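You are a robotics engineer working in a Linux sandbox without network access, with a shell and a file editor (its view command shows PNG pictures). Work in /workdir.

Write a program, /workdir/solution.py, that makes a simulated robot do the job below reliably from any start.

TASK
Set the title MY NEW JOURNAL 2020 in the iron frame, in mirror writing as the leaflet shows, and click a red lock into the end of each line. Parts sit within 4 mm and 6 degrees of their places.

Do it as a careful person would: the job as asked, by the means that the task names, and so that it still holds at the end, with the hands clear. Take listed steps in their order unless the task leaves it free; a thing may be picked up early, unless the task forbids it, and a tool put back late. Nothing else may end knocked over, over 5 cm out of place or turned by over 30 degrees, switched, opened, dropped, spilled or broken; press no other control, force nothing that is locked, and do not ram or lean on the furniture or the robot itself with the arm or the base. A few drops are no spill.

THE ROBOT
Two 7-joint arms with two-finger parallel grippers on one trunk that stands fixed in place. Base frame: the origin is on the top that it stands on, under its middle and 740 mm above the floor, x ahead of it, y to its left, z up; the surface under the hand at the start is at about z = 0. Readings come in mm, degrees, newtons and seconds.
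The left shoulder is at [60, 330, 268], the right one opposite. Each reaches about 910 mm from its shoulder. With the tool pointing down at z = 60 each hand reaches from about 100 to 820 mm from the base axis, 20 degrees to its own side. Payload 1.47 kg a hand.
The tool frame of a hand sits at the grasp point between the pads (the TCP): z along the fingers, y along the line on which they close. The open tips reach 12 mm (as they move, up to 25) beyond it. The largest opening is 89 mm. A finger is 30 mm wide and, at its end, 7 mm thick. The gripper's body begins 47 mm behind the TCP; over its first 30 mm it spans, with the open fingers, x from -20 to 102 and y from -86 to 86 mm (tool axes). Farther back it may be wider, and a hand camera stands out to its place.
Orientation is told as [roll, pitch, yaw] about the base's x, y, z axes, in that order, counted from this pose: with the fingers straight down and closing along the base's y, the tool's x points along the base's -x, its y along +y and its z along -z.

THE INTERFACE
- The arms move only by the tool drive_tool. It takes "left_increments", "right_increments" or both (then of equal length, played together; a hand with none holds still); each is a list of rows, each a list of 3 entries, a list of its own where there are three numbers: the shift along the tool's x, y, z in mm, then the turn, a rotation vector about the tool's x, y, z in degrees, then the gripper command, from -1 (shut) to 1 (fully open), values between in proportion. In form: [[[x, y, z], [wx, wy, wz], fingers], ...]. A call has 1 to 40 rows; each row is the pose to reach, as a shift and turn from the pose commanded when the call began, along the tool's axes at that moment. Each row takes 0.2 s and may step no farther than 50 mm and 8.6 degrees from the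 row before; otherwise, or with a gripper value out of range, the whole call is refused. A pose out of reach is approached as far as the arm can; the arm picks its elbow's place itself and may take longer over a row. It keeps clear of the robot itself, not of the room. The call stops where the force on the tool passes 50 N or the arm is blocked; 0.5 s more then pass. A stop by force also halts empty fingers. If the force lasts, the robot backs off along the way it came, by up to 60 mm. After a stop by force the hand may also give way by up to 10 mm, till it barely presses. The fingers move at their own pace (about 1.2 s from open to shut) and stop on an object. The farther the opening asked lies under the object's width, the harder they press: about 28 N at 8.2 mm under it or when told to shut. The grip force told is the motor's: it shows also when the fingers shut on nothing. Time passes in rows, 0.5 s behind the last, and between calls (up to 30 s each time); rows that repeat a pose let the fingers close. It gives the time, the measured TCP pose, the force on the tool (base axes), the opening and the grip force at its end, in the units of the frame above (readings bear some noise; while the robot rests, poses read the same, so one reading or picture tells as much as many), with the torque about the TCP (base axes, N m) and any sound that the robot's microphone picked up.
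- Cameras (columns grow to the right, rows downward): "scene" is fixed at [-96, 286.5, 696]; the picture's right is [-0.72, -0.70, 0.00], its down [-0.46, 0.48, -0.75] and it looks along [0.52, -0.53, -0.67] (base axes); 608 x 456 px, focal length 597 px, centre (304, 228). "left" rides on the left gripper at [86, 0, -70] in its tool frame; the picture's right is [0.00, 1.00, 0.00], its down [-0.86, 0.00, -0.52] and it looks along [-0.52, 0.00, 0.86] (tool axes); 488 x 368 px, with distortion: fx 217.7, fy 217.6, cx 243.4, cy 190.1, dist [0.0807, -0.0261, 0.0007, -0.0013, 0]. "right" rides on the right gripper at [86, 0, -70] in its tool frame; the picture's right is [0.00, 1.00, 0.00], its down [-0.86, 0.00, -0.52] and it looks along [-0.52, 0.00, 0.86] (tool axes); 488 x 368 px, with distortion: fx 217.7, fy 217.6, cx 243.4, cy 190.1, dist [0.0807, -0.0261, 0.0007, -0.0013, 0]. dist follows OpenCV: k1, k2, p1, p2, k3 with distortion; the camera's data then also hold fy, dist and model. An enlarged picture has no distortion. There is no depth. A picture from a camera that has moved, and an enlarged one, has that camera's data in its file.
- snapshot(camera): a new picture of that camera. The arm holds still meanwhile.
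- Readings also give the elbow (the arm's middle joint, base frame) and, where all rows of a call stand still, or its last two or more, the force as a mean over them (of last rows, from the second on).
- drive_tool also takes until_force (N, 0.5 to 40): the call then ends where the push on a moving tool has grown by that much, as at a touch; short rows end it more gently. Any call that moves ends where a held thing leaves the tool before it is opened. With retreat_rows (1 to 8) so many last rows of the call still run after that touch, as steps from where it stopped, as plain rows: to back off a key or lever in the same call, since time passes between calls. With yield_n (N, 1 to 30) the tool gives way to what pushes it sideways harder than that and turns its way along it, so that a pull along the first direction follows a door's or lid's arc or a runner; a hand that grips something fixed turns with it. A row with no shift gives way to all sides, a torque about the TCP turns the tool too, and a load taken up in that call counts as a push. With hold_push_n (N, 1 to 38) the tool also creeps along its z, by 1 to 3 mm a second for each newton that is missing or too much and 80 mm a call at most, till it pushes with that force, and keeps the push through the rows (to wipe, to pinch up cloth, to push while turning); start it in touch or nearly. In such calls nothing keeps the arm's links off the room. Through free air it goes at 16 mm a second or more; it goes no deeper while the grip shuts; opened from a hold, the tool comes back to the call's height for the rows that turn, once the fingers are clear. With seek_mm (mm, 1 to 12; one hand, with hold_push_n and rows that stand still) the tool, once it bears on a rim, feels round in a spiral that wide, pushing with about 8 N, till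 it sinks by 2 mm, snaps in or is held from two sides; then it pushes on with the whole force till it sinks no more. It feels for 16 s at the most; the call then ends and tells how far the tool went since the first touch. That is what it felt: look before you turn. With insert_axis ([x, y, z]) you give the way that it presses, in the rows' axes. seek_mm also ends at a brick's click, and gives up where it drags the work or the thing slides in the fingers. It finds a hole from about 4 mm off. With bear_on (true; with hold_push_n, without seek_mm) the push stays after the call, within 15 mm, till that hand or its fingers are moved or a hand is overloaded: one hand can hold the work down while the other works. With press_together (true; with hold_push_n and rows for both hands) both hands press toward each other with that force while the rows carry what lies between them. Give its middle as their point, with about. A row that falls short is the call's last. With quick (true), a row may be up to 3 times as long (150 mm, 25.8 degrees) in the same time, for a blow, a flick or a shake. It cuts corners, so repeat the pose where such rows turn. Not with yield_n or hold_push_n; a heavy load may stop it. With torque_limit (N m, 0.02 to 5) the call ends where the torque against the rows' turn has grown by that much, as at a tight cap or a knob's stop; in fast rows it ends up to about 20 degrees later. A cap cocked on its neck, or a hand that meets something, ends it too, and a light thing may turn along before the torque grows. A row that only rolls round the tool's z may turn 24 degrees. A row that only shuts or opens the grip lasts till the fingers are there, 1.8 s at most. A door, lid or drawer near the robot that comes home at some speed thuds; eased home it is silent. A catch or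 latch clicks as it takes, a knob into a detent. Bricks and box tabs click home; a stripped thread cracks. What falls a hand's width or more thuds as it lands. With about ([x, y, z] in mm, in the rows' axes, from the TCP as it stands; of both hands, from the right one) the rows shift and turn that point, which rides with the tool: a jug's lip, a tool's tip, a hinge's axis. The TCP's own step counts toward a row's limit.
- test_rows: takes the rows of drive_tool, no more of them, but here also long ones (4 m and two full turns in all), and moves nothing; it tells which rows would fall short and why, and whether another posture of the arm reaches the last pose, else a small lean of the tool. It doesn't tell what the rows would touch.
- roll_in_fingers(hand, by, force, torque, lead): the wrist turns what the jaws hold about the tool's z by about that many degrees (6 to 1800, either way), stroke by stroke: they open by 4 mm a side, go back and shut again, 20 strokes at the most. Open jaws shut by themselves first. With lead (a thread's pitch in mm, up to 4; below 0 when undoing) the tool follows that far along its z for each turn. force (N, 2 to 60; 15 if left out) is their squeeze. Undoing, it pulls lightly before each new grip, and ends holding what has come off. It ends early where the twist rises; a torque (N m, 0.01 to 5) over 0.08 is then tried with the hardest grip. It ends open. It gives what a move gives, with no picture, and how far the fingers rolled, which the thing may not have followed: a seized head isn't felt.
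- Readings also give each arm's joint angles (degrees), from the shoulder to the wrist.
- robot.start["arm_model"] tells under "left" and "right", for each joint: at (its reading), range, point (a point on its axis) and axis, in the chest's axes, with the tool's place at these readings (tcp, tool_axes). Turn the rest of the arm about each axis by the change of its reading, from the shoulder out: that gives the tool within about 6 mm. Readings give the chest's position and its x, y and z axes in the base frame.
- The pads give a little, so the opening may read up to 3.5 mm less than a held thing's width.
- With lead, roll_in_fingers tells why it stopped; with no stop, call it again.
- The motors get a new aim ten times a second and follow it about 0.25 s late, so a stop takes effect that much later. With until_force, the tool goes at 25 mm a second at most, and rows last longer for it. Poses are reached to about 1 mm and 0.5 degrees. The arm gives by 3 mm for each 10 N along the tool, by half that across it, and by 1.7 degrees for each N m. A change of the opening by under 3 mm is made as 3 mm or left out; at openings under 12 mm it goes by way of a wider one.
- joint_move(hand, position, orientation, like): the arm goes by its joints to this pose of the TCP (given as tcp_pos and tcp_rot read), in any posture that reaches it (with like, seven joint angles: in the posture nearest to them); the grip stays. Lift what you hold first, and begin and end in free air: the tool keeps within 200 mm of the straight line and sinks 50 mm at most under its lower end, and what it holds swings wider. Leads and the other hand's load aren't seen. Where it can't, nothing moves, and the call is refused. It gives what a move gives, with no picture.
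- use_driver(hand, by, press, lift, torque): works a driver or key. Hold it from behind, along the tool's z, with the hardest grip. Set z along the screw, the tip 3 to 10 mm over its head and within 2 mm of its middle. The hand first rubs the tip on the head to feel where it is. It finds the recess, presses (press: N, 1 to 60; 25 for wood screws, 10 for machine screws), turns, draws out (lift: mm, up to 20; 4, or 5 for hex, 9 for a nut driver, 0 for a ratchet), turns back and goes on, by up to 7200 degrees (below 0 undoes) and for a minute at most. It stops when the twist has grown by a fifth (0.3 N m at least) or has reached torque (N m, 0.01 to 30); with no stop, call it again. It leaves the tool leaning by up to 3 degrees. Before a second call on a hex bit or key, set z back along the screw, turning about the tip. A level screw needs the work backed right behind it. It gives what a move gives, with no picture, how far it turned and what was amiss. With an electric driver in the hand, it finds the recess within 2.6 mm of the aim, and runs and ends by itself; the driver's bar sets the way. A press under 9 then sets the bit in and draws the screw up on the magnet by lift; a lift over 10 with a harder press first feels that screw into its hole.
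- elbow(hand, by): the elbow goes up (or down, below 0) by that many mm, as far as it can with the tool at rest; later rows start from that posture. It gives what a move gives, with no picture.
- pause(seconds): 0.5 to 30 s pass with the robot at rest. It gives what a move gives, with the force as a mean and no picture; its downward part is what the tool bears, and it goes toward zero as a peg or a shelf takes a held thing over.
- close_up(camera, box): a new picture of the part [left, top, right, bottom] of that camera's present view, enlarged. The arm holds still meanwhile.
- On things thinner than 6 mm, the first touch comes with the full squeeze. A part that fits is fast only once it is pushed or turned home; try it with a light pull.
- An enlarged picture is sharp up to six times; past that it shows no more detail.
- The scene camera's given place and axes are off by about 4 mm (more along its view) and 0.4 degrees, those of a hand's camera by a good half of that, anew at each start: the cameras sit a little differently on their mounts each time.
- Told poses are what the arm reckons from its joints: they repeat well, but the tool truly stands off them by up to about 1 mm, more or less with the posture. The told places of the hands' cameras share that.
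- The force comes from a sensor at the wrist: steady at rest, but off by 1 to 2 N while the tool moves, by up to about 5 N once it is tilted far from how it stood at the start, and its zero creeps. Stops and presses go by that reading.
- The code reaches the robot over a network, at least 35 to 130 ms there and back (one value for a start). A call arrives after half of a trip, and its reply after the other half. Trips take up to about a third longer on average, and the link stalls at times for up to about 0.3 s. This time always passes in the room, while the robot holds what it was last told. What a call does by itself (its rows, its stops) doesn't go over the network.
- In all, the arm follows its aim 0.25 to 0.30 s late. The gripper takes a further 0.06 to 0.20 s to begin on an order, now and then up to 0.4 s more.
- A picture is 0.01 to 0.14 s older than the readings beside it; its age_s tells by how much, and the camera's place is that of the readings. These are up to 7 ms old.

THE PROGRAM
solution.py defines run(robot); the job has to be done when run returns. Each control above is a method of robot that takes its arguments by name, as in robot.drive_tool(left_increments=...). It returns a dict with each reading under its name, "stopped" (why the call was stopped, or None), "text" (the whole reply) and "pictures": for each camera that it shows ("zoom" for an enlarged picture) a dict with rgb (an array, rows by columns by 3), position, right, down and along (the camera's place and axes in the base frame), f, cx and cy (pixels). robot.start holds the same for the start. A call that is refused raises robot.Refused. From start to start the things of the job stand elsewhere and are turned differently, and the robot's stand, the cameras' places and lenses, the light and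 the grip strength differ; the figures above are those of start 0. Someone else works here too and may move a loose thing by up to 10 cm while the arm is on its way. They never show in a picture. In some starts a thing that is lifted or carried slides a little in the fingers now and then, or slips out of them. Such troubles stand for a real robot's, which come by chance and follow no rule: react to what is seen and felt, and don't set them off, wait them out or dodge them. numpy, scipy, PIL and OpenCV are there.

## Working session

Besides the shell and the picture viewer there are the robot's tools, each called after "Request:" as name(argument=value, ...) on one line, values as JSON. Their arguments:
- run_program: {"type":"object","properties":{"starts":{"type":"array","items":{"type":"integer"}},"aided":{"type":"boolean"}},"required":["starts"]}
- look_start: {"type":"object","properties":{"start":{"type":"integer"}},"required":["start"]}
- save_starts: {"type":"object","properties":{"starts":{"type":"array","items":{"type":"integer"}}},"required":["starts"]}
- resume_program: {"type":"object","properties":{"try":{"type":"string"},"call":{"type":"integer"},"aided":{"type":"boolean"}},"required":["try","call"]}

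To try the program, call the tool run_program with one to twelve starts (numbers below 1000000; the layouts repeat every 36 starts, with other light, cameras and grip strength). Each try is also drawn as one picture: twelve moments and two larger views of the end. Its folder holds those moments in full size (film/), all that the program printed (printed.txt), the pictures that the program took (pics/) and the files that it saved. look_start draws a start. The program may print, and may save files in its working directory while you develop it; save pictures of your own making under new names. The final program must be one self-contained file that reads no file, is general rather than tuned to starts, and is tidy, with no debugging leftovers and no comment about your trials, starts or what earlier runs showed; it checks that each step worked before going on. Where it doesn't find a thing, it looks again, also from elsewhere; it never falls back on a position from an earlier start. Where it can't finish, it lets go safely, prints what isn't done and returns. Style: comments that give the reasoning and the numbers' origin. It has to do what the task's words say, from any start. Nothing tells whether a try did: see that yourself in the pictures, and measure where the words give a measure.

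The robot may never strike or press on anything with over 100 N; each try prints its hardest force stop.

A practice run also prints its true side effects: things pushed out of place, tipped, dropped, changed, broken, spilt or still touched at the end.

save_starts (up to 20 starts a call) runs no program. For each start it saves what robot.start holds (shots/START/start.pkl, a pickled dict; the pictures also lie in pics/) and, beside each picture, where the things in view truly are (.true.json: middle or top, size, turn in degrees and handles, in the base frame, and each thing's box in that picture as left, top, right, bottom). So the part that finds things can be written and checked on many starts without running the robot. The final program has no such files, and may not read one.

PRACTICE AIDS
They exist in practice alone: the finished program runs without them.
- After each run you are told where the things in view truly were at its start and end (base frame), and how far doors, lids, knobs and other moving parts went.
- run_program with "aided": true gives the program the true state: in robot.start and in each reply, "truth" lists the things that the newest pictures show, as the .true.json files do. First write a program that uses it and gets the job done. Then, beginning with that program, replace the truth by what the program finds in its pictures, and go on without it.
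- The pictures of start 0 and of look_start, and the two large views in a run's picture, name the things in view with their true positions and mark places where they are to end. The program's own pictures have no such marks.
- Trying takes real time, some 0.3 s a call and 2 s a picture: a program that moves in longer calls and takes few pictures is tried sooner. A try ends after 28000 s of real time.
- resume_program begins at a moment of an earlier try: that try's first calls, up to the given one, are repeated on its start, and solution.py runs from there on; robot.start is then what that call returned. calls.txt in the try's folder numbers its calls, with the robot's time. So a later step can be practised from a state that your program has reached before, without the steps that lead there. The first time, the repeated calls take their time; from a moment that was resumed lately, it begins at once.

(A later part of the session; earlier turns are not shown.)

```bash
cd /workdir; cat src/30_room.py src/40_arm.py src/45_routes.py
```

```text
# ---------------------------------------------------------------- the room

TABLE_TOLERANCE = 0.075     # half the way from the table's tint to that of white or grey things
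CELL = 2.5
MAP = np.dstack(np.meshgrid(np.arange(-100, 850, CELL), np.arange(-1000, 600, CELL), [0.0],
                            indexing="ij")).reshape(380, 640, 3)
LEAFLET_SLOPE, LEAFLET_TOP = np.radians(60), 275.0      # the leaflets lean back; measured in pictures


def tints(view):
    """Log ratios green to red and green to blue, which light and shade leave alone."""
    if "tints" not in view.blurred:
        r, g, b = cv2.split(np.log(cv2.GaussianBlur(view.rgb.astype(np.float32), (0, 0), 0.8) + 8))
        view.blurred["tints"] = np.dstack([g - r, g - b])
    return view.blurred["tints"]


def table_tint(view):
    """The table's tint in this picture: the greenest of its common tints."""
    tint = tints(view)[view.rgb[..., 1] > 35]
    counts, first, second = np.histogram2d(*tint.T, bins=100, range=[[-0.5, 0.5]] * 2)
    counts = cv2.GaussianBlur(counts, (0, 0), 1.5)
    peaks = np.argwhere((counts == maximum_filter(counts, 7)) & (counts > 0.04 * counts.max()))
    i, j = peaks[np.argmax(peaks @ [2, 1])]
    return np.float32([first[i], second[j]]) + 0.005


def cell_of(x, y):
    return (np.clip(np.round((x - MAP[0, 0, 0]) / CELL), 0, MAP.shape[0] - 1).astype(int),
            np.clip(np.round((y - MAP[0, 0, 1]) / CELL), 0, MAP.shape[1] - 1).astype(int))


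class Room:
    """Where bare table has been seen, and from that the tall things which the arm must keep off:
    the walls at the table's right and far edges and the leaflets along its back. What has not
    been seen counts as one of them."""

    def __init__(self):
        self.table = np.zeros(MAP.shape[:2], bool)
        self.wall = self.back = self.foot = self.leaflet_gap = None

    def add(self, view, doubt, table_colour):
        """Enter what this view shows; `doubt` is how many pixels its camera's told place may be off."""
        uv = view.pixels(MAP)
        green = np.linalg.norm(tints(view) - table_colour, axis=2) < TABLE_TOLERANCE
        green = cv2.morphologyEx(np.uint8(green & (view.rgb[..., 1] > 25)), cv2.MORPH_OPEN, np.ones((3, 3)))
        _, labels, stats, _ = cv2.connectedComponentsWithStats(green)
        green &= stats[labels, cv2.CC_STAT_AREA] > 400       # specks may be anything
        green = cv2.erode(green, np.ones((2 * doubt + 1,) * 2))
        self.table |= (lookup(green, uv) > 0) & view.inside(uv)
        rows, columns = (np.flatnonzero(self.table.sum(axis=k) * CELL >= 40) for k in (0, 1))
        if not len(rows) or not len(columns):
            return
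        # A leaflet's foot is where, past the middle of the work, the table stays hidden for 120 mm.
        hidden = minimum_filter1d(np.uint8(~self.table), 48, axis=0, origin=-24, mode="constant", cval=1)
        hidden[MAP[:, 0, 0] < 400] = 0
        hidden[-1] = 1
        self.foot = grey_closing(MAP[hidden.argmax(axis=0), 0, 0], 33)    # parts notch it by up to 80 mm
        self.wall = MAP[0, rows[0], 1]
        # Where only leaflets show along the back, the wall is at least their own depth behind them.
        self.back = max(MAP[columns[-1], 0, 0], np.median(self.foot[rows]) + 140)
        self.foot[MAP[0, :, 1] < self.wall + 10] = np.inf
        self.leaflet_gap = distance_transform_edt(MAP[..., 0] < self.foot,
                                                  sampling=(CELL * np.sin(LEAFLET_SLOPE), CELL))

    def gap(self, points):
        """Distance of these points from the walls and the leaflets."""
        x, y, z = np.moveaxis(points, -1, 0)
        slope = self.leaflet_gap[cell_of(x - np.minimum(z, LEAFLET_TOP) / np.tan(LEAFLET_SLOPE), y)]
        return np.min([y - self.wall, self.back - x, np.hypot(slope, np.maximum(z - LEAFLET_TOP, 0))], axis=0)
# ---------------------------------------------------------------- the arm's shape and postures

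# The right arm with all joints at zero, from its shoulder: robot.start["arm_model"] turned back
# to zero. The joints turn about z, y, z, y, z, y, z. The left arm is its mirror image.
SHOULDER = np.array([60.0, -330.0, 268.0])
PIVOTS = np.array([(0, 0, 0), (0, 0, 0), (0, 0, 293), (52.5, 0, 293), (-25, 0, 635.5), (-25, 0, 635.5),
                   (-101, 0, 732.5)])
HAND_AT_ZERO = pose(-101, 0, 882.4, roll=180)
JOINT_RANGE = np.array([(-175, -116, -175, -3, -175, -95, -175), (175, 118, 175, 181, 175, 178, 175)])
MIRROR = {"right": np.eye(4), "left": np.diag([1.0, -1.0, 1.0, 1.0])}

# Capsules (end, end, radius) round the links behind joints 1 to 6, laid over pictures of the arm.
LINKS = ([((0, -8, 0), (0, 30, 0), 48)],
         [((0, 82, 0), (0, 82, 115), 48), ((0, 82, 112), (0, 0, 112), 46)],
         [((0, 0, 110), (0, 0, 210), 45), ((0, 0, 210), (12, 30, 280), 44), ((12, 30, 280), (52, 25, 293), 45)],
         [((52, 25, 293), (52, -70, 293), 46), ((52, -70, 293), (-25, -65, 360), 45),
          ((-25, -65, 360), (-25, 0, 360), 44)],
         [((-25, 0, 360), (-25, 0, 480), 43), ((-25, 0, 480), (-25, -62, 570), 32),
          ((-25, -62, 570), (-25, -58, 635), 38)],
         [((-25, -20, 635), (-25, 5, 635), 45), ((-25, 0, 635), (-101, 0, 640), 42),
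          ((-50, 0, 660), (-101, 0, 690), 39), ((-101, 0, 640), (-101, 0, 720), 39)])
ELBOW_PLAY = (0, 8, 15, 15, 10, 4)      # extra room for each link, since the arm shifts its elbow itself
TIP, FINGER_HALF = 25.8, 15.5           # how far the tips reach past the TCP on a block; half their width
FULL_OPENING = 89.0


def spheres(capsules):
    """Rows of x, y, z and radius that fill these capsules."""
    return np.array([(*point, radius) for a, b, radius in capsules
                     for point in np.linspace(a, b, int(np.linalg.norm(np.subtract(a, b)) / radius / 1.1) + 2)])


LINK_SPHERES = [spheres(link) for link in LINKS]


@functools.cache
def gripper_spheres(opening):
    """The gripper in the hand's axes: cable box, camera on its stalk and flange, and on each side
    the body, the linkage, the finger and its thin end."""
    capsules = [((40, 0, 98), (40, 0, 106), 20), ((-80, 0, 95), (-35, 0, 120), 14), ((0, 0, 140), (0, 0, 175), 37)]
    for s in (-1, 1):
        y = opening / 2
        capsules += [((-92, s * 6, 82), (-92, s * 6, 86), 21), ((0, s * 28, 68), (0, s * 24, 125), 28),
                     ((0, s * 38, 160), (0, s * 38, 170), 15), ((0, s * (y + 10), 28), (0, s * (y + 33), 52), 18),
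                     ((0, s * (y + 33), 52), (0, s * 40, 85), 18),
                     ((-12.5, s * (y + 3.75), -22), (12.5, s * (y + 3.75), -22), 4)]
        capsules += [((x, s * (y + 7), -10), (x, s * (y + 7), 18), 7.5) for x in (-9, 0, 9)]
    return spheres(capsules)


def gripper_solids(hand, opening):
    """Corners of the fingers and their linkages as they stand in the hand camera's picture."""
    y = opening / 2
    return [moved(hand, corners(*box) * [1, side, 1]) for side in (-1, 1) for box in (
        ((-16, y, -26.5), (16, y + 8.5, -14)), ((-16, y, -16), (16, y + 15, 14)), ((-18, y, 6), (18, y + 27, 48)),
        ((-18, y, 25), (18, y + 52, 66)))]


def turns(axis, degrees):
    return Rotation.from_rotvec(np.outer(degrees, np.eye(3)[axis]), degrees=True).as_matrix()


def link_poses(postures):
    """For n postures, where the six links and the hand of the right arm are: 7 x n x 4 x 4."""
    postures = np.atleast_2d(postures)
    T, step, poses = pose(*SHOULDER), np.tile(np.eye(4), (len(postures), 1, 1)), []
    for joint, pivot in enumerate(PIVOTS):
        step[:, :3, :3] = turns(2 - joint % 2, postures[:, joint])
        step[:, :3, 3] = pivot - step[:, :3, :3] @ pivot
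        T = T @ step
        poses.append(T)
    return np.array(poses[:6] + [T @ HAND_AT_ZERO])


def hand_at(posture):
    return link_poses(posture)[6, 0]


def elbow_at(posture):
    return moved(link_poses(posture)[2, 0], PIVOTS[3])


def arm_spheres(postures, hand):
    """For each link and for the hand (given as its own spheres), n x m x 4 spheres in the room."""
    return [np.dstack([np.einsum("nij,mj->nmi", T[:, :3, :3], ball[:, :3]) + T[:, None, :3, 3],
                       np.tile(ball[:, 3], (len(T), 1))])
            for T, ball in zip(link_poses(postures), LINK_SPHERES + [hand])]


def postures_for(T):
    """The right arm's postures that put the hand at T, for every other degree of the last joint.
    With that joint given, the wrist's place is known, hence the elbow's bend; and the elbow
    lies where the forearm stands square to the sixth axis."""
    upper, fore = PIVOTS[3], PIVOTS[4] - PIVOTS[3]
    a, b = np.linalg.norm(upper), np.linalg.norm(fore)
    reach = T[:3, 3] - SHOULDER
    flat = 180 - yaw_of(T) + np.degrees(np.arctan2(reach[1], reach[0]))     # the arm lies in one plane
    q7 = np.tile(wrap(flat + np.arange(0, 360, 2.0)), 2)
    wrist_axes = T[:3, :3] @ HAND_AT_ZERO[:3, :3] @ turns(2, -q7)
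    v = reach - wrist_axes @ (HAND_AT_ZERO[:3, 3] - PIVOTS[5])
    length = np.linalg.norm(v, axis=1)
    u, sixth = v / length[:, None], wrist_axes[:, :, 1]
    with np.errstate(invalid="ignore", divide="ignore"):
        q4 = (np.arctan2(upper[0], upper[2]) - np.arctan2(fore[0], fore[2])
              + np.arccos((length ** 2 - a * a - b * b) / (2 * a * b)))
        delta = np.arctan2(upper[0] + fore[0] * np.cos(q4) + fore[2] * np.sin(q4),
                           upper[2] - fore[0] * np.sin(q4) + fore[2] * np.cos(q4))
        slant = np.sum(sixth * u, axis=1)
        swivel = np.arccos(-slant / np.sqrt(1 - slant ** 2) / np.tan(q4 - delta)) * np.repeat([1, -1], 180)
        first = (sixth - slant[:, None] * u) / np.sqrt(1 - slant ** 2)[:, None]
    m = np.cos(swivel)[:, None] * first + np.sin(swivel)[:, None] * np.cross(u, first)
    ok = np.isfinite(m).all(axis=1)
    if not ok.any():
        return np.zeros((0, 7))
    q4, q7 = np.degrees(q4[ok]), q7[ok]
    R = np.stack([m, np.cross(u, m), u], axis=2)[ok] @ turns(1, -np.degrees(delta[ok]))
    W = (R @ turns(1, q4)).transpose(0, 2, 1) @ wrist_axes[ok]
    q1, q2, q3, q5, q6 = np.degrees([np.arctan2(R[:, 1, 2], R[:, 0, 2]), np.arccos(np.clip(R[:, 2, 2], -1, 1)),
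                                     np.arctan2(R[:, 2, 1], -R[:, 2, 0]), np.arctan2(-W[:, 0, 1], W[:, 1, 1]),
                                     np.arctan2(-W[:, 2, 0], W[:, 2, 2])])
    postures = np.vstack([np.c_[q1, q2, q3, q4, q5, q6, q7], np.c_[wrap(q1 + 180), -q2, wrap(q3 + 180), q4, q5, q6, q7]])
    return postures[np.all((postures > JOINT_RANGE[0] + 3) & (postures < JOINT_RANGE[1] - 3), axis=1)]


def strain(postures):
    """How far postures are from the plain one: all in one upright plane, no joint near its stop,
    and the wrist not bent backwards, since the way there tips the hand over."""
    slack = np.minimum(postures - JOINT_RANGE[0], JOINT_RANGE[1] - postures)
    return ((np.abs(postures[..., 2]) + np.abs(postures[..., 4])) / 2 + 6 * np.maximum(14 - slack, 0).sum(axis=-1)
            + np.clip(-8 * postures[..., 5], 0, 200))


def nearest_posture(T, like):
    """The posture for T that the arm gets to from `like` with the least motion, or None."""
    postures = postures_for(T)
    return postures[np.linalg.norm(postures - like, axis=1).argmin()] if len(postures) else None
# ---------------------------------------------------------------- keeping clear

# The robot's own stand as boxes (pose, half sizes): the pole, its foot and its bracket.
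STAND = [(pose(z=400), (16, 16, 400)), (pose(z=50), (48, 48, 50)), (pose(-19, 0, 110), (92, 27, 13))]
PEDESTAL = spheres([((60, -330, 20), (60, -330, 268), 48), ((60, -330, -10), (60, -330, -9), 68)])
TRAVEL_FLOOR = FLOOR + KINDS["M"].height + 5    # no loose thing stands higher than the set type


def box_gap(balls, boxes):
    """Least distance of each set of spheres (n x m x 4) from these boxes."""
    gap = np.full(len(balls), np.inf)
    for T, half in boxes:
        out = np.abs((balls[..., :3] - T[:3, 3]) @ T[:3, :3]) - half
        distance = np.linalg.norm(np.maximum(out, 0), axis=-1) + np.minimum(out.max(axis=-1), 0)
        gap = np.minimum(gap, (distance - balls[..., 3]).min(axis=-1))
    return gap


def ball_gap(balls, others):
    """Least distance of each set of spheres from other spheres (one set for all, or one each)."""
    a, b = balls[..., :3], others[..., :3]
    square = (a * a).sum(-1)[..., None] + (b * b).sum(-1)[..., None, :] - 2 * a @ np.swapaxes(b, -1, -2)
    return (np.sqrt(np.maximum(square, 0)) - balls[..., 3:] - others[..., None, :, 3]).min(axis=(1, 2))


class Planner:
    """Finds postures and joint routes for one arm that keep off the room, the stand, the other arm
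    and the arm itself. The left arm is worked out as a right one in the mirrored room."""

    def __init__(self, room, side):
        self.room, self.mirror = room, MIRROR[side]
        self.other_arm = PEDESTAL * [1, -1, 1, 1]
        self.random = np.random.default_rng(0)

    def note_other_arm(self, posture):
        balls = np.hstack(arm_spheres(posture, gripper_spheres(FULL_OPENING)))[0]
        self.other_arm = np.vstack([PEDESTAL, balls]) * [1, -1, 1, 1]

    def gap(self, postures, hand, floor, own=18):
        """The room to spare in each posture, with these spheres as the hand; none below `floor`.
        `own` is kept from the arm's own base and upper arm; the robot itself insists on 6 mm."""
        links = arm_spheres(postures, hand)
        outer = np.hstack(links[4:])
        itself = ball_gap(outer[:, 3:], np.hstack([np.tile(PEDESTAL, (len(outer), 1, 1)), *links[:2]]))
        balls = np.hstack([link + [0, 0, 0, play] for link, play in zip(links, ELBOW_PLAY + (0,))])
        room = self.room.gap(balls[..., :3] * self.mirror.diagonal()[:3]) - balls[..., 3]
        gap = np.min([room.min(axis=1), itself - own, box_gap(balls, STAND) - 3,
                      ball_gap(balls, self.other_arm) - 20], axis=0)
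        return np.where((balls[..., 2] - balls[..., 3]).min(axis=1) < floor, -np.inf, gap)

    def postures(self, T, like):
        """Some unlike postures for the hand at T, the plainest and nearest to `like` first."""
        postures, chosen = postures_for(self.mirror @ T @ self.mirror), []
        for posture in postures[np.argsort(strain(postures) + np.linalg.norm(postures - like, axis=1) / 10)]:
            if all(np.abs(posture - other).max() > 22 for other in chosen):
                chosen.append(posture)
        return np.reshape(chosen[:14], (-1, 7))

    def stops(self, start, goal):
        """Postures to go by: over both ends, and at several heights and reaches between them."""
        stops, ends = [], link_poses([start, goal])[6]
        for like, T in zip((start, goal), ends):
            inward = np.array([330, -300]) - T[:2, 3]       # towards the open middle of the work
            inward *= 60 / max(np.linalg.norm(inward), 60)
            stops += [nearest_posture(pose(*(k * inward), z) @ T, like) for k in (0, 1) for z in (50, 150)]
        for share in (0.25, 0.5, 0.75):
            like = start + share * (goal - start)
            T, height = hand_at(like), ends[0, 2, 3] + share * (ends[1, 2, 3] - ends[0, 2, 3])
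            stops += [nearest_posture(pose(z=height + z - T[2, 3]) @ T, like) for z in (3, 40, 150)]
            bearing = np.arctan2(*(T[:2, 3] - SHOULDER[:2])[::-1])
            for z, bearing in ((height + 3, bearing), (height + 150, bearing), (330, 0.0)):
                x, y = SHOULDER[:2] + 300 * np.array([np.cos(bearing), np.sin(bearing)])
                plain = postures_for(pose(x, y, z, 180 + np.degrees(bearing) - np.clip(like[6], -150, 150)))
                stops += list(plain[np.argsort(strain(plain))[:1]])
        return [stop for stop in stops if stop is not None]

    def route(self, start, goal, hand, low=False, barred=()):
        """The postures to go through by straight joint moves, or None. It is the shortest way in a
        graph of stops whose legs are checked only when needed. With `low`, height costs extra."""
        stops = self.stops(start, goal)
        for _ in range(4):
            nodes = np.array([start, goal] + stops)
            gaps = self.gap(nodes, hand, TRAVEL_FLOOR)
            keep = (gaps > 6) | (np.arange(len(nodes)) < 2)
            nodes, gaps = nodes[keep], gaps[keep]
            cost = np.linalg.norm((nodes[:, None] - nodes) * [1, 1, 1, 1, 0.6, 0.6, 0.3], axis=2) + 12
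            for leg in barred:
                a, b = (np.abs(nodes - end).max(axis=1) < 12 for end in leg)
                cost[np.ix_(a, b)] = np.inf
            checked = np.zeros(cost.shape, bool)
            for _ in range(150):
                _, before = dijkstra(cost, indices=0, return_predecessors=True)
                path = [1]
                while path[0] > 0:
                    path.insert(0, before[path[0]])
                if path[0] < 0:
                    break
                fresh = [(a, b) for a, b in zip(path, path[1:]) if not checked[a, b]]
                if not fresh:
                    return list(nodes[path[1:]])
                a, b = fresh[0]
                checked[a, b] = True
                cost[a, b] += self.leg_toll(nodes[a], nodes[b], gaps[a], gaps[b], hand, low)
            # No way among these: scatter more stops along the straight line between the ends.
            scatter = start + self.random.random((40, 1)) * (goal - start) + self.random.normal(0, 22, (40, 7))
            stops += list(np.clip(scatter, JOINT_RANGE[0] + 6, JOINT_RANGE[1] - 6))
        return None

    def leg_toll(self, start, end, start_gap, end_gap, hand, low):
        """The extra cost of a straight joint move; infinite where it comes too near something."""
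        postures = np.linspace(start, end, int(np.abs((end - start) * [1, 1, 1, 1, 0.6, 0.6, 0.3]).max() / 2) + 3)
        path = link_poses(postures)[6, :, :3, 3]
        # The ends may lie close to things; the margin grows to 14 mm within 90 mm of them.
        need = np.minimum(14, np.minimum(min(start_gap, 5) + np.linalg.norm(path - path[0], axis=1) / 10,
                                         min(end_gap, 5) + np.linalg.norm(path - path[-1], axis=1) / 10) - 2)
        # joint_move wants the tool within 200 mm of the straight line, and 50 mm of its lower end.
        astray = np.linalg.norm(path - np.linspace(path[0], path[-1], len(path)), axis=1).max()
        if astray > 150 or path[:, 2].min() < path[[0, -1], 2].min() - 30:
            return np.inf
        if np.any(self.gap(postures, hand, TRAVEL_FLOOR) < need):
            return np.inf
        return low * max(path[:, 2].max() - 100, 0)
```

```bash
cd /workdir; cat src/25_frame.py src/50_motion.py src/60_survey.py
```

```text
# ---------------------------------------------------------------- the iron frame

# The frame's axes: x along the lines to the right, y away from the robot. Sizes in mm, measured
# in pictures; the two heights by touch.
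FRAME_OUTER, FRAME_INNER = (95.6, 76.1), (83.7, 64.1)       # half sizes of the iron rim
WOOD_TOP, FLOOR = 17.0, 8.0
CHANNEL_HALF = 13.5
# The leaflet's lines in its order: type from the right end on, y of the channel, half its length.
LINES = (("MY*NEW", 47.0, 76.0), ("JOURNAL", 0.0, 78.3), ("2020", -47.0, 57.9))


def rectangle(half_x, half_y, y=0.0, z=WOOD_TOP):
    return np.array([(-half_x, y - half_y, z), (half_x, y - half_y, z),
                     (half_x, y + half_y, z), (-half_x, y + half_y, z)])


def frame_shot(view, T, solids=()):
    """The frame's edges that show in this view, clear of these solids, ready for fit_edges."""
    loops = [rectangle(*FRAME_OUTER), rectangle(*FRAME_INNER)]
    loops += [rectangle(half, CHANNEL_HALF, y, z) for _, y, half in LINES for z in (WOOD_TOP, FLOOR)]
    points, tangents = along([ends for loop in loops for ends in zip(loop, np.roll(loop, -1, 0))], 2.5)
    # A floor edge counts where its wall shows over 1.5 mm wide and it can be seen out of the channel.
    ray = moved(np.linalg.inv(T), view.eye) - points
    ray *= (WOOD_TOP - FLOOR) / ray[:, 2:]
    exit_x, exit_y = np.abs((points + ray)[:, 0]), (points + ray)[:, 1]
    clear = np.any([(exit_x < half) & (np.abs(exit_y - y) < CHANNEL_HALF) for _, y, half in LINES], axis=0)
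    keep = (points[:, 2] > FLOOR) | (clear & (np.cross(tangents, ray)[:, 2] > 1.5))
    uv = view.pixels(moved(T, points))
    keep &= view.inside(uv, 8) & (lookup(view.cover(solids, 4), uv[None])[0] == 0)
    scale = view.scale(moved(T, points[keep].mean(axis=0) if keep.any() else np.zeros(3)))
    return view, points[keep], tangents[keep], scale


def fit_frame(view, T, solids, reaches):
    """Refine the frame's pose; also gives the share of its edges that were found. It may leave
    the table's plane a little, which takes up the camera's own errors."""
    params, support = fit_edges([frame_shot(view, T, solids)], lambda p, v, q: v.pixels(moved(T @ pose(*p), q)),
                                np.zeros(6), (3, 3, 1.5, 2, 0.4, 0.4), reaches)
    return T @ pose(*params), support


def level(T):
    return pose(*T[:2, 3], 0, yaw_of(T))


def fit_mount(views, frames):
    """How the camera sits on the hand, and where the frame is, such that the poses that the frame
    had in these views agree. The mount is expected within 2.5 mm and 0.25 degrees, as described."""
    points = np.vstack([rectangle(*FRAME_OUTER), rectangle(40, 40)])
    seen = [view.pixels(moved(T, points)) for view, T in zip(views, frames)]

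    def misses(p):
        world = moved(pose(p[0], p[1], 0, p[2]), points)
        return np.concatenate([p[3:] / [2.5, 2.5, 3.5, 0.25, 0.25, 0.25]]
                              + [(view.remount(p[3:]).pixels(world) - uv).ravel() / view.scale(world.mean(axis=0))
                                 for view, uv in zip(views, seen)])

    p = least_squares(misses, [*frames[0][:2, 3], yaw_of(frames[0]), *np.zeros(6)], loss="soft_l1").x
    return p[3:], pose(p[0], p[1], 0, p[2])


def search_frame(view, table_colour):
    """The best guess at the frame in a wide view: brown bars and bare channels inside a grey rim,
    on green. Gives (correlation, pose)."""
    cell, half = 3.0, 45
    points = np.dstack([*np.meshgrid(np.arange(0, 750, cell), np.arange(-900, 400, cell))])
    uv = view.pixels(np.dstack([points, np.full(points.shape[:2], WOOD_TOP)]))
    tint = lookup(tints(view) - table_colour, uv)
    # Warmth over the table's: about 0.05 for iron and bright metal, 0.5 for the wood.
    image = np.dstack([np.clip((tint[..., 1] - tint[..., 0]) / 0.4, 0, 1),
                       np.linalg.norm(tint, axis=2) < TABLE_TOLERANCE]).astype(np.float32)
    image[~view.inside(uv)] = 0.3
    best = (0.0, None)
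    for yaw in range(-180, 180, 3):
        def filled(*loops):
            canvas = np.zeros((2 * half + 1,) * 2, np.float32)
            return cv2.fillPoly(canvas, [np.int32((moved(pose(yaw=yaw), loop)[:, :2] / cell + half) * 16)
                                         for loop in loops], 1, shift=4)

        wood = filled(rectangle(*FRAME_INNER), *(rectangle(h, CHANNEL_HALF, y) for _, y, h in LINES))
        around = filled(rectangle(*np.add(FRAME_OUTER, 9)))
        green = around - filled(rectangle(*FRAME_OUTER))
        model = np.dstack([(layer - layer.sum() / around.sum()) * around for layer in (wood, green)])
        _, score, _, (column, row) = cv2.minMaxLoc(cv2.matchTemplate(image, model, cv2.TM_CCORR))
        if score / (model ** 2).sum() > best[0]:
            best = (score / (model ** 2).sum(), pose(*points[row + half, column + half], 0, yaw))
    return best
# ---------------------------------------------------------------- moving

CARRY = 44.0            # height of a carried part's foot: over everything loose, yet a short fall


class Trouble(Exception):
    """A step did not work; the message says what was seen or felt."""


class NoWay(Trouble):
    """The arm cannot get there; it stands in free air and has touched nothing."""


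class Lost(Trouble):
    """A thing has been looked for everywhere in vain."""


class Slipped(Trouble):
    """The held part has left the fingers."""


def turn_between(a, b):
    """Rotation vector (degrees, in a's axes) from pose a to pose b."""
    return Rotation.from_matrix(a[:3, :3].T @ b[:3, :3]).as_rotvec(degrees=True)


class Arm:
    """One arm: its latest readings, the pose it was last told, and its moves and pictures."""

    def __init__(self, robot, side, room):
        self.robot, self.side, self.reading = robot, side, robot.start
        self.planner = Planner(room, side)
        self.lens = View(robot.start["pictures"][side])
        self.aim, self.opening = self.measured, FULL_OPENING
        self.load = None        # spheres round the held part, in the hand's axes
        self.mount = None
        self.settled = True
        self.snaps = 0          # how many the microphone has heard

    measured = property(lambda self: hand_pose(self.reading, self.side))
    joints = property(lambda self: np.array(self.reading[self.side + "_joint angles"]))
    force = property(lambda self: np.array(self.reading[self.side + "_force"]))
    width = property(lambda self: self.reading[self.side + "_gripper_width"])

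    def shape(self):
        """Spheres round the gripper as it is now, and round what it holds."""
        gripper = gripper_spheres(round(self.width))
        return gripper if self.load is None else np.vstack([gripper, self.load])

    def call(self, control, **arguments):
        try:
            self.reading = control(**arguments)
        except self.robot.Refused as refusal:
            raise NoWay(str(refusal)) from refusal
        self.settled = control == self.robot.pause
        self.snaps += "snap" in str(self.reading.get("heard"))
        if self.load is not None and (self.width < 12 or "left the" in (self.reading["stopped"] or "")):
            self.load, self.aim = None, self.measured
            raise Slipped("the part slipped out of the fingers")

    def settle(self):
        if not self.settled:
            self.call(self.robot.pause, seconds=0.5)

    def rows(self, goal, step):
        """The straight way to the goal as the robot takes it, in rows of `step` mm."""
        shift, turn = moved(np.linalg.inv(self.aim), goal[:3, 3]), turn_between(self.aim, goal)
        count = int(np.clip(np.ceil(max(np.linalg.norm(shift) / step, np.linalg.norm(turn) / 5)), 1, 40))
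        flip, fingers = FLIP.diagonal()[:3], 2 * self.opening / FULL_OPENING - 1
        return {self.side + "_increments": [[(shift * flip * k).tolist(), (turn * flip * k).tolist(), fingers]
                                            for k in np.arange(1, count + 1) / count]}

    def can_drive(self, goal):
        return "would fall short" not in self.robot.test_rows(**self.rows(goal, 15))["text"]

    def drive(self, goal, step=25.0, touch=None):
        """Go straight to the goal. With `touch` (N) the move ends at such a push, and the answer
        says whether it did; any other stop is a trouble."""
        start = self.aim
        shift, turn = moved(np.linalg.inv(start), goal[:3, 3]), turn_between(start, goal)
        self.call(self.robot.drive_tool, **self.rows(goal, step), **({"until_force": touch} if touch else {}))
        self.aim, why = goal, self.reading["stopped"]
        if not why:
            return False
        if not touch or "changed by" not in why:
            self.aim = self.measured
            raise Trouble(why)
        # After a touch the robot's aim stays on the rows' line, as far along as the tool has come.
        share = moved(np.linalg.inv(start), self.measured[:3, 3]) @ shift / max(shift @ shift, 1e-6)
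        self.aim = start @ pose(*shift * share)
        self.aim[:3, :3] = start[:3, :3] @ Rotation.from_rotvec(turn * np.clip(share, 0, 1), degrees=True).as_matrix()
        return True

    def shift(self, offset, **how):
        return self.drive(pose(*offset) @ self.aim, **how)

    def rise(self):
        """Straight up, till the fingers and their load are at carrying height."""
        shape = self.shape()
        lowest = np.min(moved(self.aim, shape[:, :3])[:, 2] - shape[:, 3])
        if lowest < CARRY - 1:
            self.shift([0, 0, CARRY - lowest], step=15)

    def fingers(self, opening):
        if opening != self.opening:
            self.opening = min(opening, FULL_OPENING)
            self.drive(self.aim)

    def joint_move(self, posture):
        """One straight move of the joints; the answer says whether the arm took that posture."""
        T = self.planner.mirror @ hand_at(posture) @ self.planner.mirror
        try:
            self.call(self.robot.joint_move, hand=self.side, position=T[:3, 3].tolist(), like=posture.tolist(),
                      orientation=Rotation.from_matrix(T[:3, :3]).as_euler("xyz", degrees=True).tolist())
        except NoWay:
            return False
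        self.aim = T
        if self.reading["stopped"]:
            self.aim = self.measured
            raise Trouble(self.reading["stopped"])
        return np.linalg.norm(elbow_at(self.joints) - elbow_at(posture)) < 25

    def travel(self, goal):
        """Go to this posture by a route that the planner has checked, leg by leg."""
        barred = []
        for _ in range(5):
            route = self.planner.route(self.joints, goal, self.shape(), self.load is not None, barred)
            if route is None:
                break
            for posture in route:
                leg = (self.joints, posture)
                if not self.joint_move(posture):
                    barred.append(leg)
                    break
            else:
                return
        raise NoWay("no clear route")

    def go(self, T):
        """Travel to this pose of the hand in the best posture that is clear."""
        postures = self.planner.postures(T, self.joints)
        if len(postures):
            for posture in postures[self.planner.gap(postures, self.shape(), TRAVEL_FLOOR) > 4][:3]:
                with contextlib.suppress(NoWay):
                    return self.travel(posture)
        raise NoWay("no clear posture")

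    def go_to_see(self, T, height):
        """Bring the camera over the origin of T, 20 degrees off plumb (the middle of its free
        view) and looking along T's x; the answer says whether that worked."""
        try:
            self.go(T @ pose(86 - 0.36 * (height + 70), 0, height))
        except NoWay:
            return False
        return True

    def look(self, point=None, radius=None):
        """A picture at rest: the whole view, or one enlarged to `radius` mm about the point."""
        self.settle()
        if point is None:
            pictures = self.robot.snapshot(camera=self.side)["pictures"]
        else:
            view = self.lens.from_hand(self.measured)
            half = view.size / 2 * min(radius * view.scale(point) / (view.size[1] / 2), 1)
            middle = np.clip(view.pixels(point), half, view.size - half)
            pictures = self.robot.close_up(camera=self.side, box=np.r_[middle - half, middle + half].tolist())["pictures"]
        return View(pictures.get("zoom") or pictures[self.side], self.mount)
# ---------------------------------------------------------------- finding things

ALL_PARTS = "".join(letters + LOCK for letters, _, _ in LINES) + "19"      # with the two spare figures
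SEARCH_GRID = MAP[::6, ::6].reshape(-1, 3)


class Part:
    """A loose thing on the table: the likeliest kind, its pose, and how sure that reading is."""

    def __init__(self, certainty, kind, T):
        self.certainty, self.kind, self.T = certainty, kind, T
        self.seen_from = []

    place = property(lambda self: self.T[:2, 3])
    sure = property(lambda self: self.certainty > SURE)

    def box(self):
        half = (self.kind.width / 2, DEPTH / 2, self.kind.height / 2) if self.sure else (16, 16, 14)
        return self.T @ pose(z=half[2]), half


def lumps(view, table_colour):
    """Middles of the lumps of a block's size that are much warmer in colour than the table."""
    offset, uv = tints(view) - table_colour, view.pixels(MAP + [0, 0, 12])
    warm = lookup(np.float32(offset[..., 1] - offset[..., 0] > 0.4), uv) * view.inside(uv)
    warm = cv2.morphologyEx(np.float32(warm), cv2.MORPH_CLOSE, np.ones((5, 5)))       # over a black letter
    score = cv2.GaussianBlur(warm, (0, 0), 3) - cv2.GaussianBlur(warm, (0, 0), 9)
    return MAP[(score == maximum_filter(score, 13)) & (score > 0.2)][:, :2]


def plain_sight(view, points):
    """Whether a hand camera shows these points steeply enough to read a face, above its fingers
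    (which begin at row 225) and far enough in for an enlarged picture."""
    uv, ray = view.from_hand(view.hand).pixels(points), view.eye - points
    return view.inside(uv, 22) & (uv[..., 1] < 215) & (np.hypot(ray[..., 0], ray[..., 1]) < 1.25 * ray[..., 2])


class Survey:
    """What the right hand's camera has found: the frame and the loose parts."""

    def __init__(self, arm, room):
        self.arm, self.room = arm, room
        self.frame, self.parts, self.placed = None, [], []      # placed: (kind, pose in the frame)
        self.table_colour = table_tint(arm.lens)

    # -- the frame

    def solids(self, frame):
        """Corners of everything that may hide the edges of a frame that stands there."""
        return ([moved(part.T, part.kind.corners) for part in self.parts]
                + [moved(frame @ T, kind.corners) for kind, T in self.placed])

    def fit_frame_near(self, view, guesses, solids):
        """The best fit from these guesses: (pose, support). Each is also tried nearer and farther,
        since edges 4 mm apart would otherwise be taken for one another."""
        fits = []
        for share, T in itertools.product((0, 0.025, -0.025), guesses):
            T = pose(*share * (view.eye - T[:3, 3])) @ T
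            hidden = solids + self.solids(T) + gripper_solids(view.hand, self.arm.width)
            fits.append(fit_frame(view, fit_frame(view, T, hidden, (5, 4, 3))[0], hidden, (3, 2, 1.4, 1, 0.7)))
        return max(fits, key=lambda fit: fit[1])

    def frame_in(self, view):
        """The frame's pose as a whole picture from above has it, or None."""
        self.table_colour = table_tint(view)
        self.room.add(view, 2, self.table_colour)
        score, T = search_frame(view, self.table_colour)
        if score < 0.3:
            return None
        if self.placed and abs(wrap(yaw_of(T) - yaw_of(self.frame))) > 90:     # type hides the short channel
            T = T @ pose(yaw=180)
        T, support = self.fit_frame_near(view, [T], [])
        LOG.note("frame_in", round(score, 2), round(support, 2), T[:3, 3].round(1), round(yaw_of(T), 1))
        return T if support > 0.7 else None

    def locate_frame(self):
        """Look for the frame from high up: where it was last seen, and then along the table."""
        places = [self.frame[:2, 3]] + [(350, y) for y in (-300, -100, -500, 100)]
        for yaws, place in itertools.product(((180, 225, 135), (90, 270, 0)), places):
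            if any(self.arm.go_to_see(pose(*place, 0, yaw), 250) for yaw in yaws):
                T = self.frame_in(self.arm.look())
                if T is not None:
                    self.frame = level(T)
                    return
        raise Lost("the frame is nowhere to be seen")

    def calibrate(self):
        """Look at the frame from all sides, near and far; that shows how the camera is mounted."""
        views, frames = [], []
        for turn, aside, height in ((0, 120, 230), (90, 0, 110), (180, 120, 230), (-90, 0, 110), (0, 0, 120),
                                    (180, 0, 120), (45, 0, 180), (-135, 0, 180), (135, 0, 130), (-45, 0, 130)):
            if len(views) < 4 and self.arm.go_to_see(self.frame @ pose(yaw=turn) @ pose(y=aside), height):
                view = self.arm.look()
                T = self.frame_in(view)
                if T is None:
                    self.locate_frame()
                    continue
                if frames and np.abs(moved(np.linalg.inv(level(frames[-1])) @ level(T), rectangle(90, 70))
                                     - rectangle(90, 70)).max() > 12:
                    views, frames = [], []      # it has been moved meanwhile
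                views.append(view)
                frames.append(T)
                self.frame = level(T)
        if len(views) < 2:
            raise Trouble("the frame shows from too few sides")
        self.arm.mount, self.frame = fit_mount(views, frames)

    def frame_below(self, held):
        """The frame's pose as seen from right above it, past the corners of the held part."""
        view = self.arm.look()
        T, support = self.fit_frame_near(view, [self.frame], [held])
        LOG.note("frame", round(support, 2), (np.linalg.inv(self.frame) @ T)[:3, 3].round(1))
        if support < 0.7:
            self.locate_frame()
            raise Trouble("the frame was not where it had been")
        if np.linalg.norm(T[:2, 3] - self.frame[:2, 3]) > 3 or abs(wrap(yaw_of(T) - yaw_of(self.frame))) > 1.5:
            self.frame = level(T)
        return T

    def seated(self, view, kind, slot):
        """How sure it is that such a part stands in that slot (0 to 1), and its pose."""
        fits = [fit_part(view, kind, self.frame @ slot @ pose(x), (2, 1.5, 0.5, 2, 1, 1)) for x in (-1, -3, 1)]
        return max(((support * kind.likeness(view, T), T) for T, support in fits), key=lambda fit: fit[0])

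    # -- the parts

    def bare(self, view, place):
        """Whether the view shows bare table where a part at this place would be."""
        uv = view.pixels(corners((*(place - 3), 8), (*(place + 3), 14)))
        off = np.linalg.norm(lookup(tints(view), uv[None]) - self.table_colour, axis=2)
        return view.inside(uv).all() and np.mean(off < TABLE_TOLERANCE) > 0.7

    def forget_missing(self, view):
        self.parts = [part for part in self.parts if not self.bare(view, part.place)]

    def near(self, place, within=17):
        return next((part for part in self.parts if np.linalg.norm(part.place - place) < within), None)

    def on_table(self, place):
        """Whether this place is on the open table: not in the frame, on a leaflet or on a wall."""
        inside = np.abs(moved(np.linalg.inv(self.frame), [*place, 0])[:2]) < np.add(FRAME_OUTER, 4)
        return not inside.all() and self.room.gap(np.array([*(place - [12, -12]), 0])) > 0

    def read(self, view, place):
        """Read the part at this place in a close view; keep the surer of the old and new readings."""
        new = Part(*recognise(view, pose(*place)))
        if not new.sure:
            new.T = pose(*place, 0, yaw_of(new.T))
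        part = self.near(new.place)
        if part is None:
            self.parts.append(part := new)
        elif new.certainty > part.certainty:
            part.certainty, part.kind, part.T = new.certainty, new.kind, new.T
        part.seen_from.append(view.eye)
        return part

    def look_again(self, part):
        """The part and its neighbours as a close picture from here shows them now."""
        view = self.arm.look([*part.place, 12], 50)
        self.room.add(view, 3, self.table_colour)
        self.parts.remove(part)
        again = None if self.bare(view, part.place) else self.read(view, part.place)
        if again and not again.sure:
            # Glare may hide the face. Two thirds of its edges in place still say that it is the same.
            T, support = refit_part(view, part.kind, part.T)
            if support > 0.68:
                again.certainty, again.kind, again.T = part.certainty, part.kind, T
        self.read_all(view)
        if not (again and again.sure and again.kind is part.kind):
            raise Trouble("it is no longer where it was seen")
        return again

    def read_all(self, close):
        """Read the lumps in a close view that are new or unread; gives the places of all it shows."""
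        self.forget_missing(close)
        shown = [place for place in lumps(close, self.table_colour)
                 if close.inside(close.pixels(corners((*(place - 20), 0), (*(place + 20), 23)))).mean() > 0.7]
        for place in shown:
            if self.unread(place, close.eye):
                self.read(close, place)
        return shown

    def unread(self, place, eye):
        """Whether a look from this eye may tell more about the place."""
        part = self.near(place)
        return self.on_table(place) and (part is None or not part.sure and all(
            np.linalg.norm(eye - other) > 60 for other in part.seen_from))

    def inspect(self, part):
        """Look at an unread lump from close by, from one side after another."""
        for yaw in (180, 90, 270, 0, 135, 225):
            if part.sure or part not in self.parts or len(part.seen_from) > 5:
                break
            if self.arm.go_to_see(pose(*part.place, 0, yaw), 120):
                view = self.arm.look([*part.place, 12], 50)
                self.forget_missing(view)
                if part in self.parts:
                    self.read(view, part.place)

    def take_stock(self):
        """Take a whole picture from here and a close one of each lump in it that is not yet read."""
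        view = self.arm.look()
        self.table_colour = table_tint(view)
        self.room.add(view, 1, self.table_colour)
        self.forget_missing(view)
        todo = sorted((place for place in lumps(view, self.table_colour)
                       if self.unread(place, view.eye) and plain_sight(view, np.array([*place, 12]))),
                      key=lambda place: np.linalg.norm(place - self.frame[:2, 3]))
        while todo and self.lacking(ALL_PARTS):
            group = [place for place in todo if np.linalg.norm(place - todo[0]) < 75]
            middle = (np.min(group, axis=0) + np.max(group, axis=0)) / 2
            shown = self.read_all(self.arm.look([*middle, 12], 62))
            rest = [place for place in todo if not any(np.linalg.norm(place - other) < 15 for other in shown)]
            todo = rest if len(rest) < len(todo) else rest[1:]
        return view

    def lacking(self, names):
        """Those of the names that no part found or set accounts for."""
        known = [part.kind.name for part in self.parts if part.sure] + [kind.name for kind, _ in self.placed]
        return list((collections.Counter(names) - collections.Counter(known)).elements())

    def search(self, middle, spread, found, tries):
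        """Look from one place after another, each showing the most of what is still unseen within
        about `spread` mm of `middle`, until found() holds."""
        x, y, _ = SEARCH_GRID.T
        worth = 1 / (1 + (np.hypot(x - middle[0], y - middle[1]) / spread) ** 6) * (x > 40)
        stations = [pose(*SHOULDER[:2], 0, bearing) @ pose(reach, 0, height, yaw)
                    for bearing in range(-60, 61, 20) for reach in (240, 340, 440, 540)
                    for height in (200, 310) for yaw in (45, 90, 135, 180, 225, 270, 315)]
        sights = np.array([plain_sight(self.arm.lens.from_hand(T), SEARCH_GRID) for T in stations])
        while tries and sights.any() and not found():
            # The table may reach a little farther than it has been seen to.
            worth *= ((y > self.room.wall - 40) & (x < self.room.back + 40)
                      & (x < self.room.foot[cell_of(x, y)[1]] + 60)) * 0.9 + 0.1
            best = np.argmax(sights @ worth)
            sight, sights[best] = sights[best].copy(), False
            with contextlib.suppress(NoWay):
                self.arm.go(stations[best])
                view = self.take_stock()
                bare = np.linalg.norm(tints(view) - self.table_colour, axis=2) < TABLE_TOLERANCE
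                worth[sight] *= np.where(lookup(np.uint8(bare), view.pixels(SEARCH_GRID[sight])[None])[0], 0.02, 0.4)
                tries -= 1
        return found()
```

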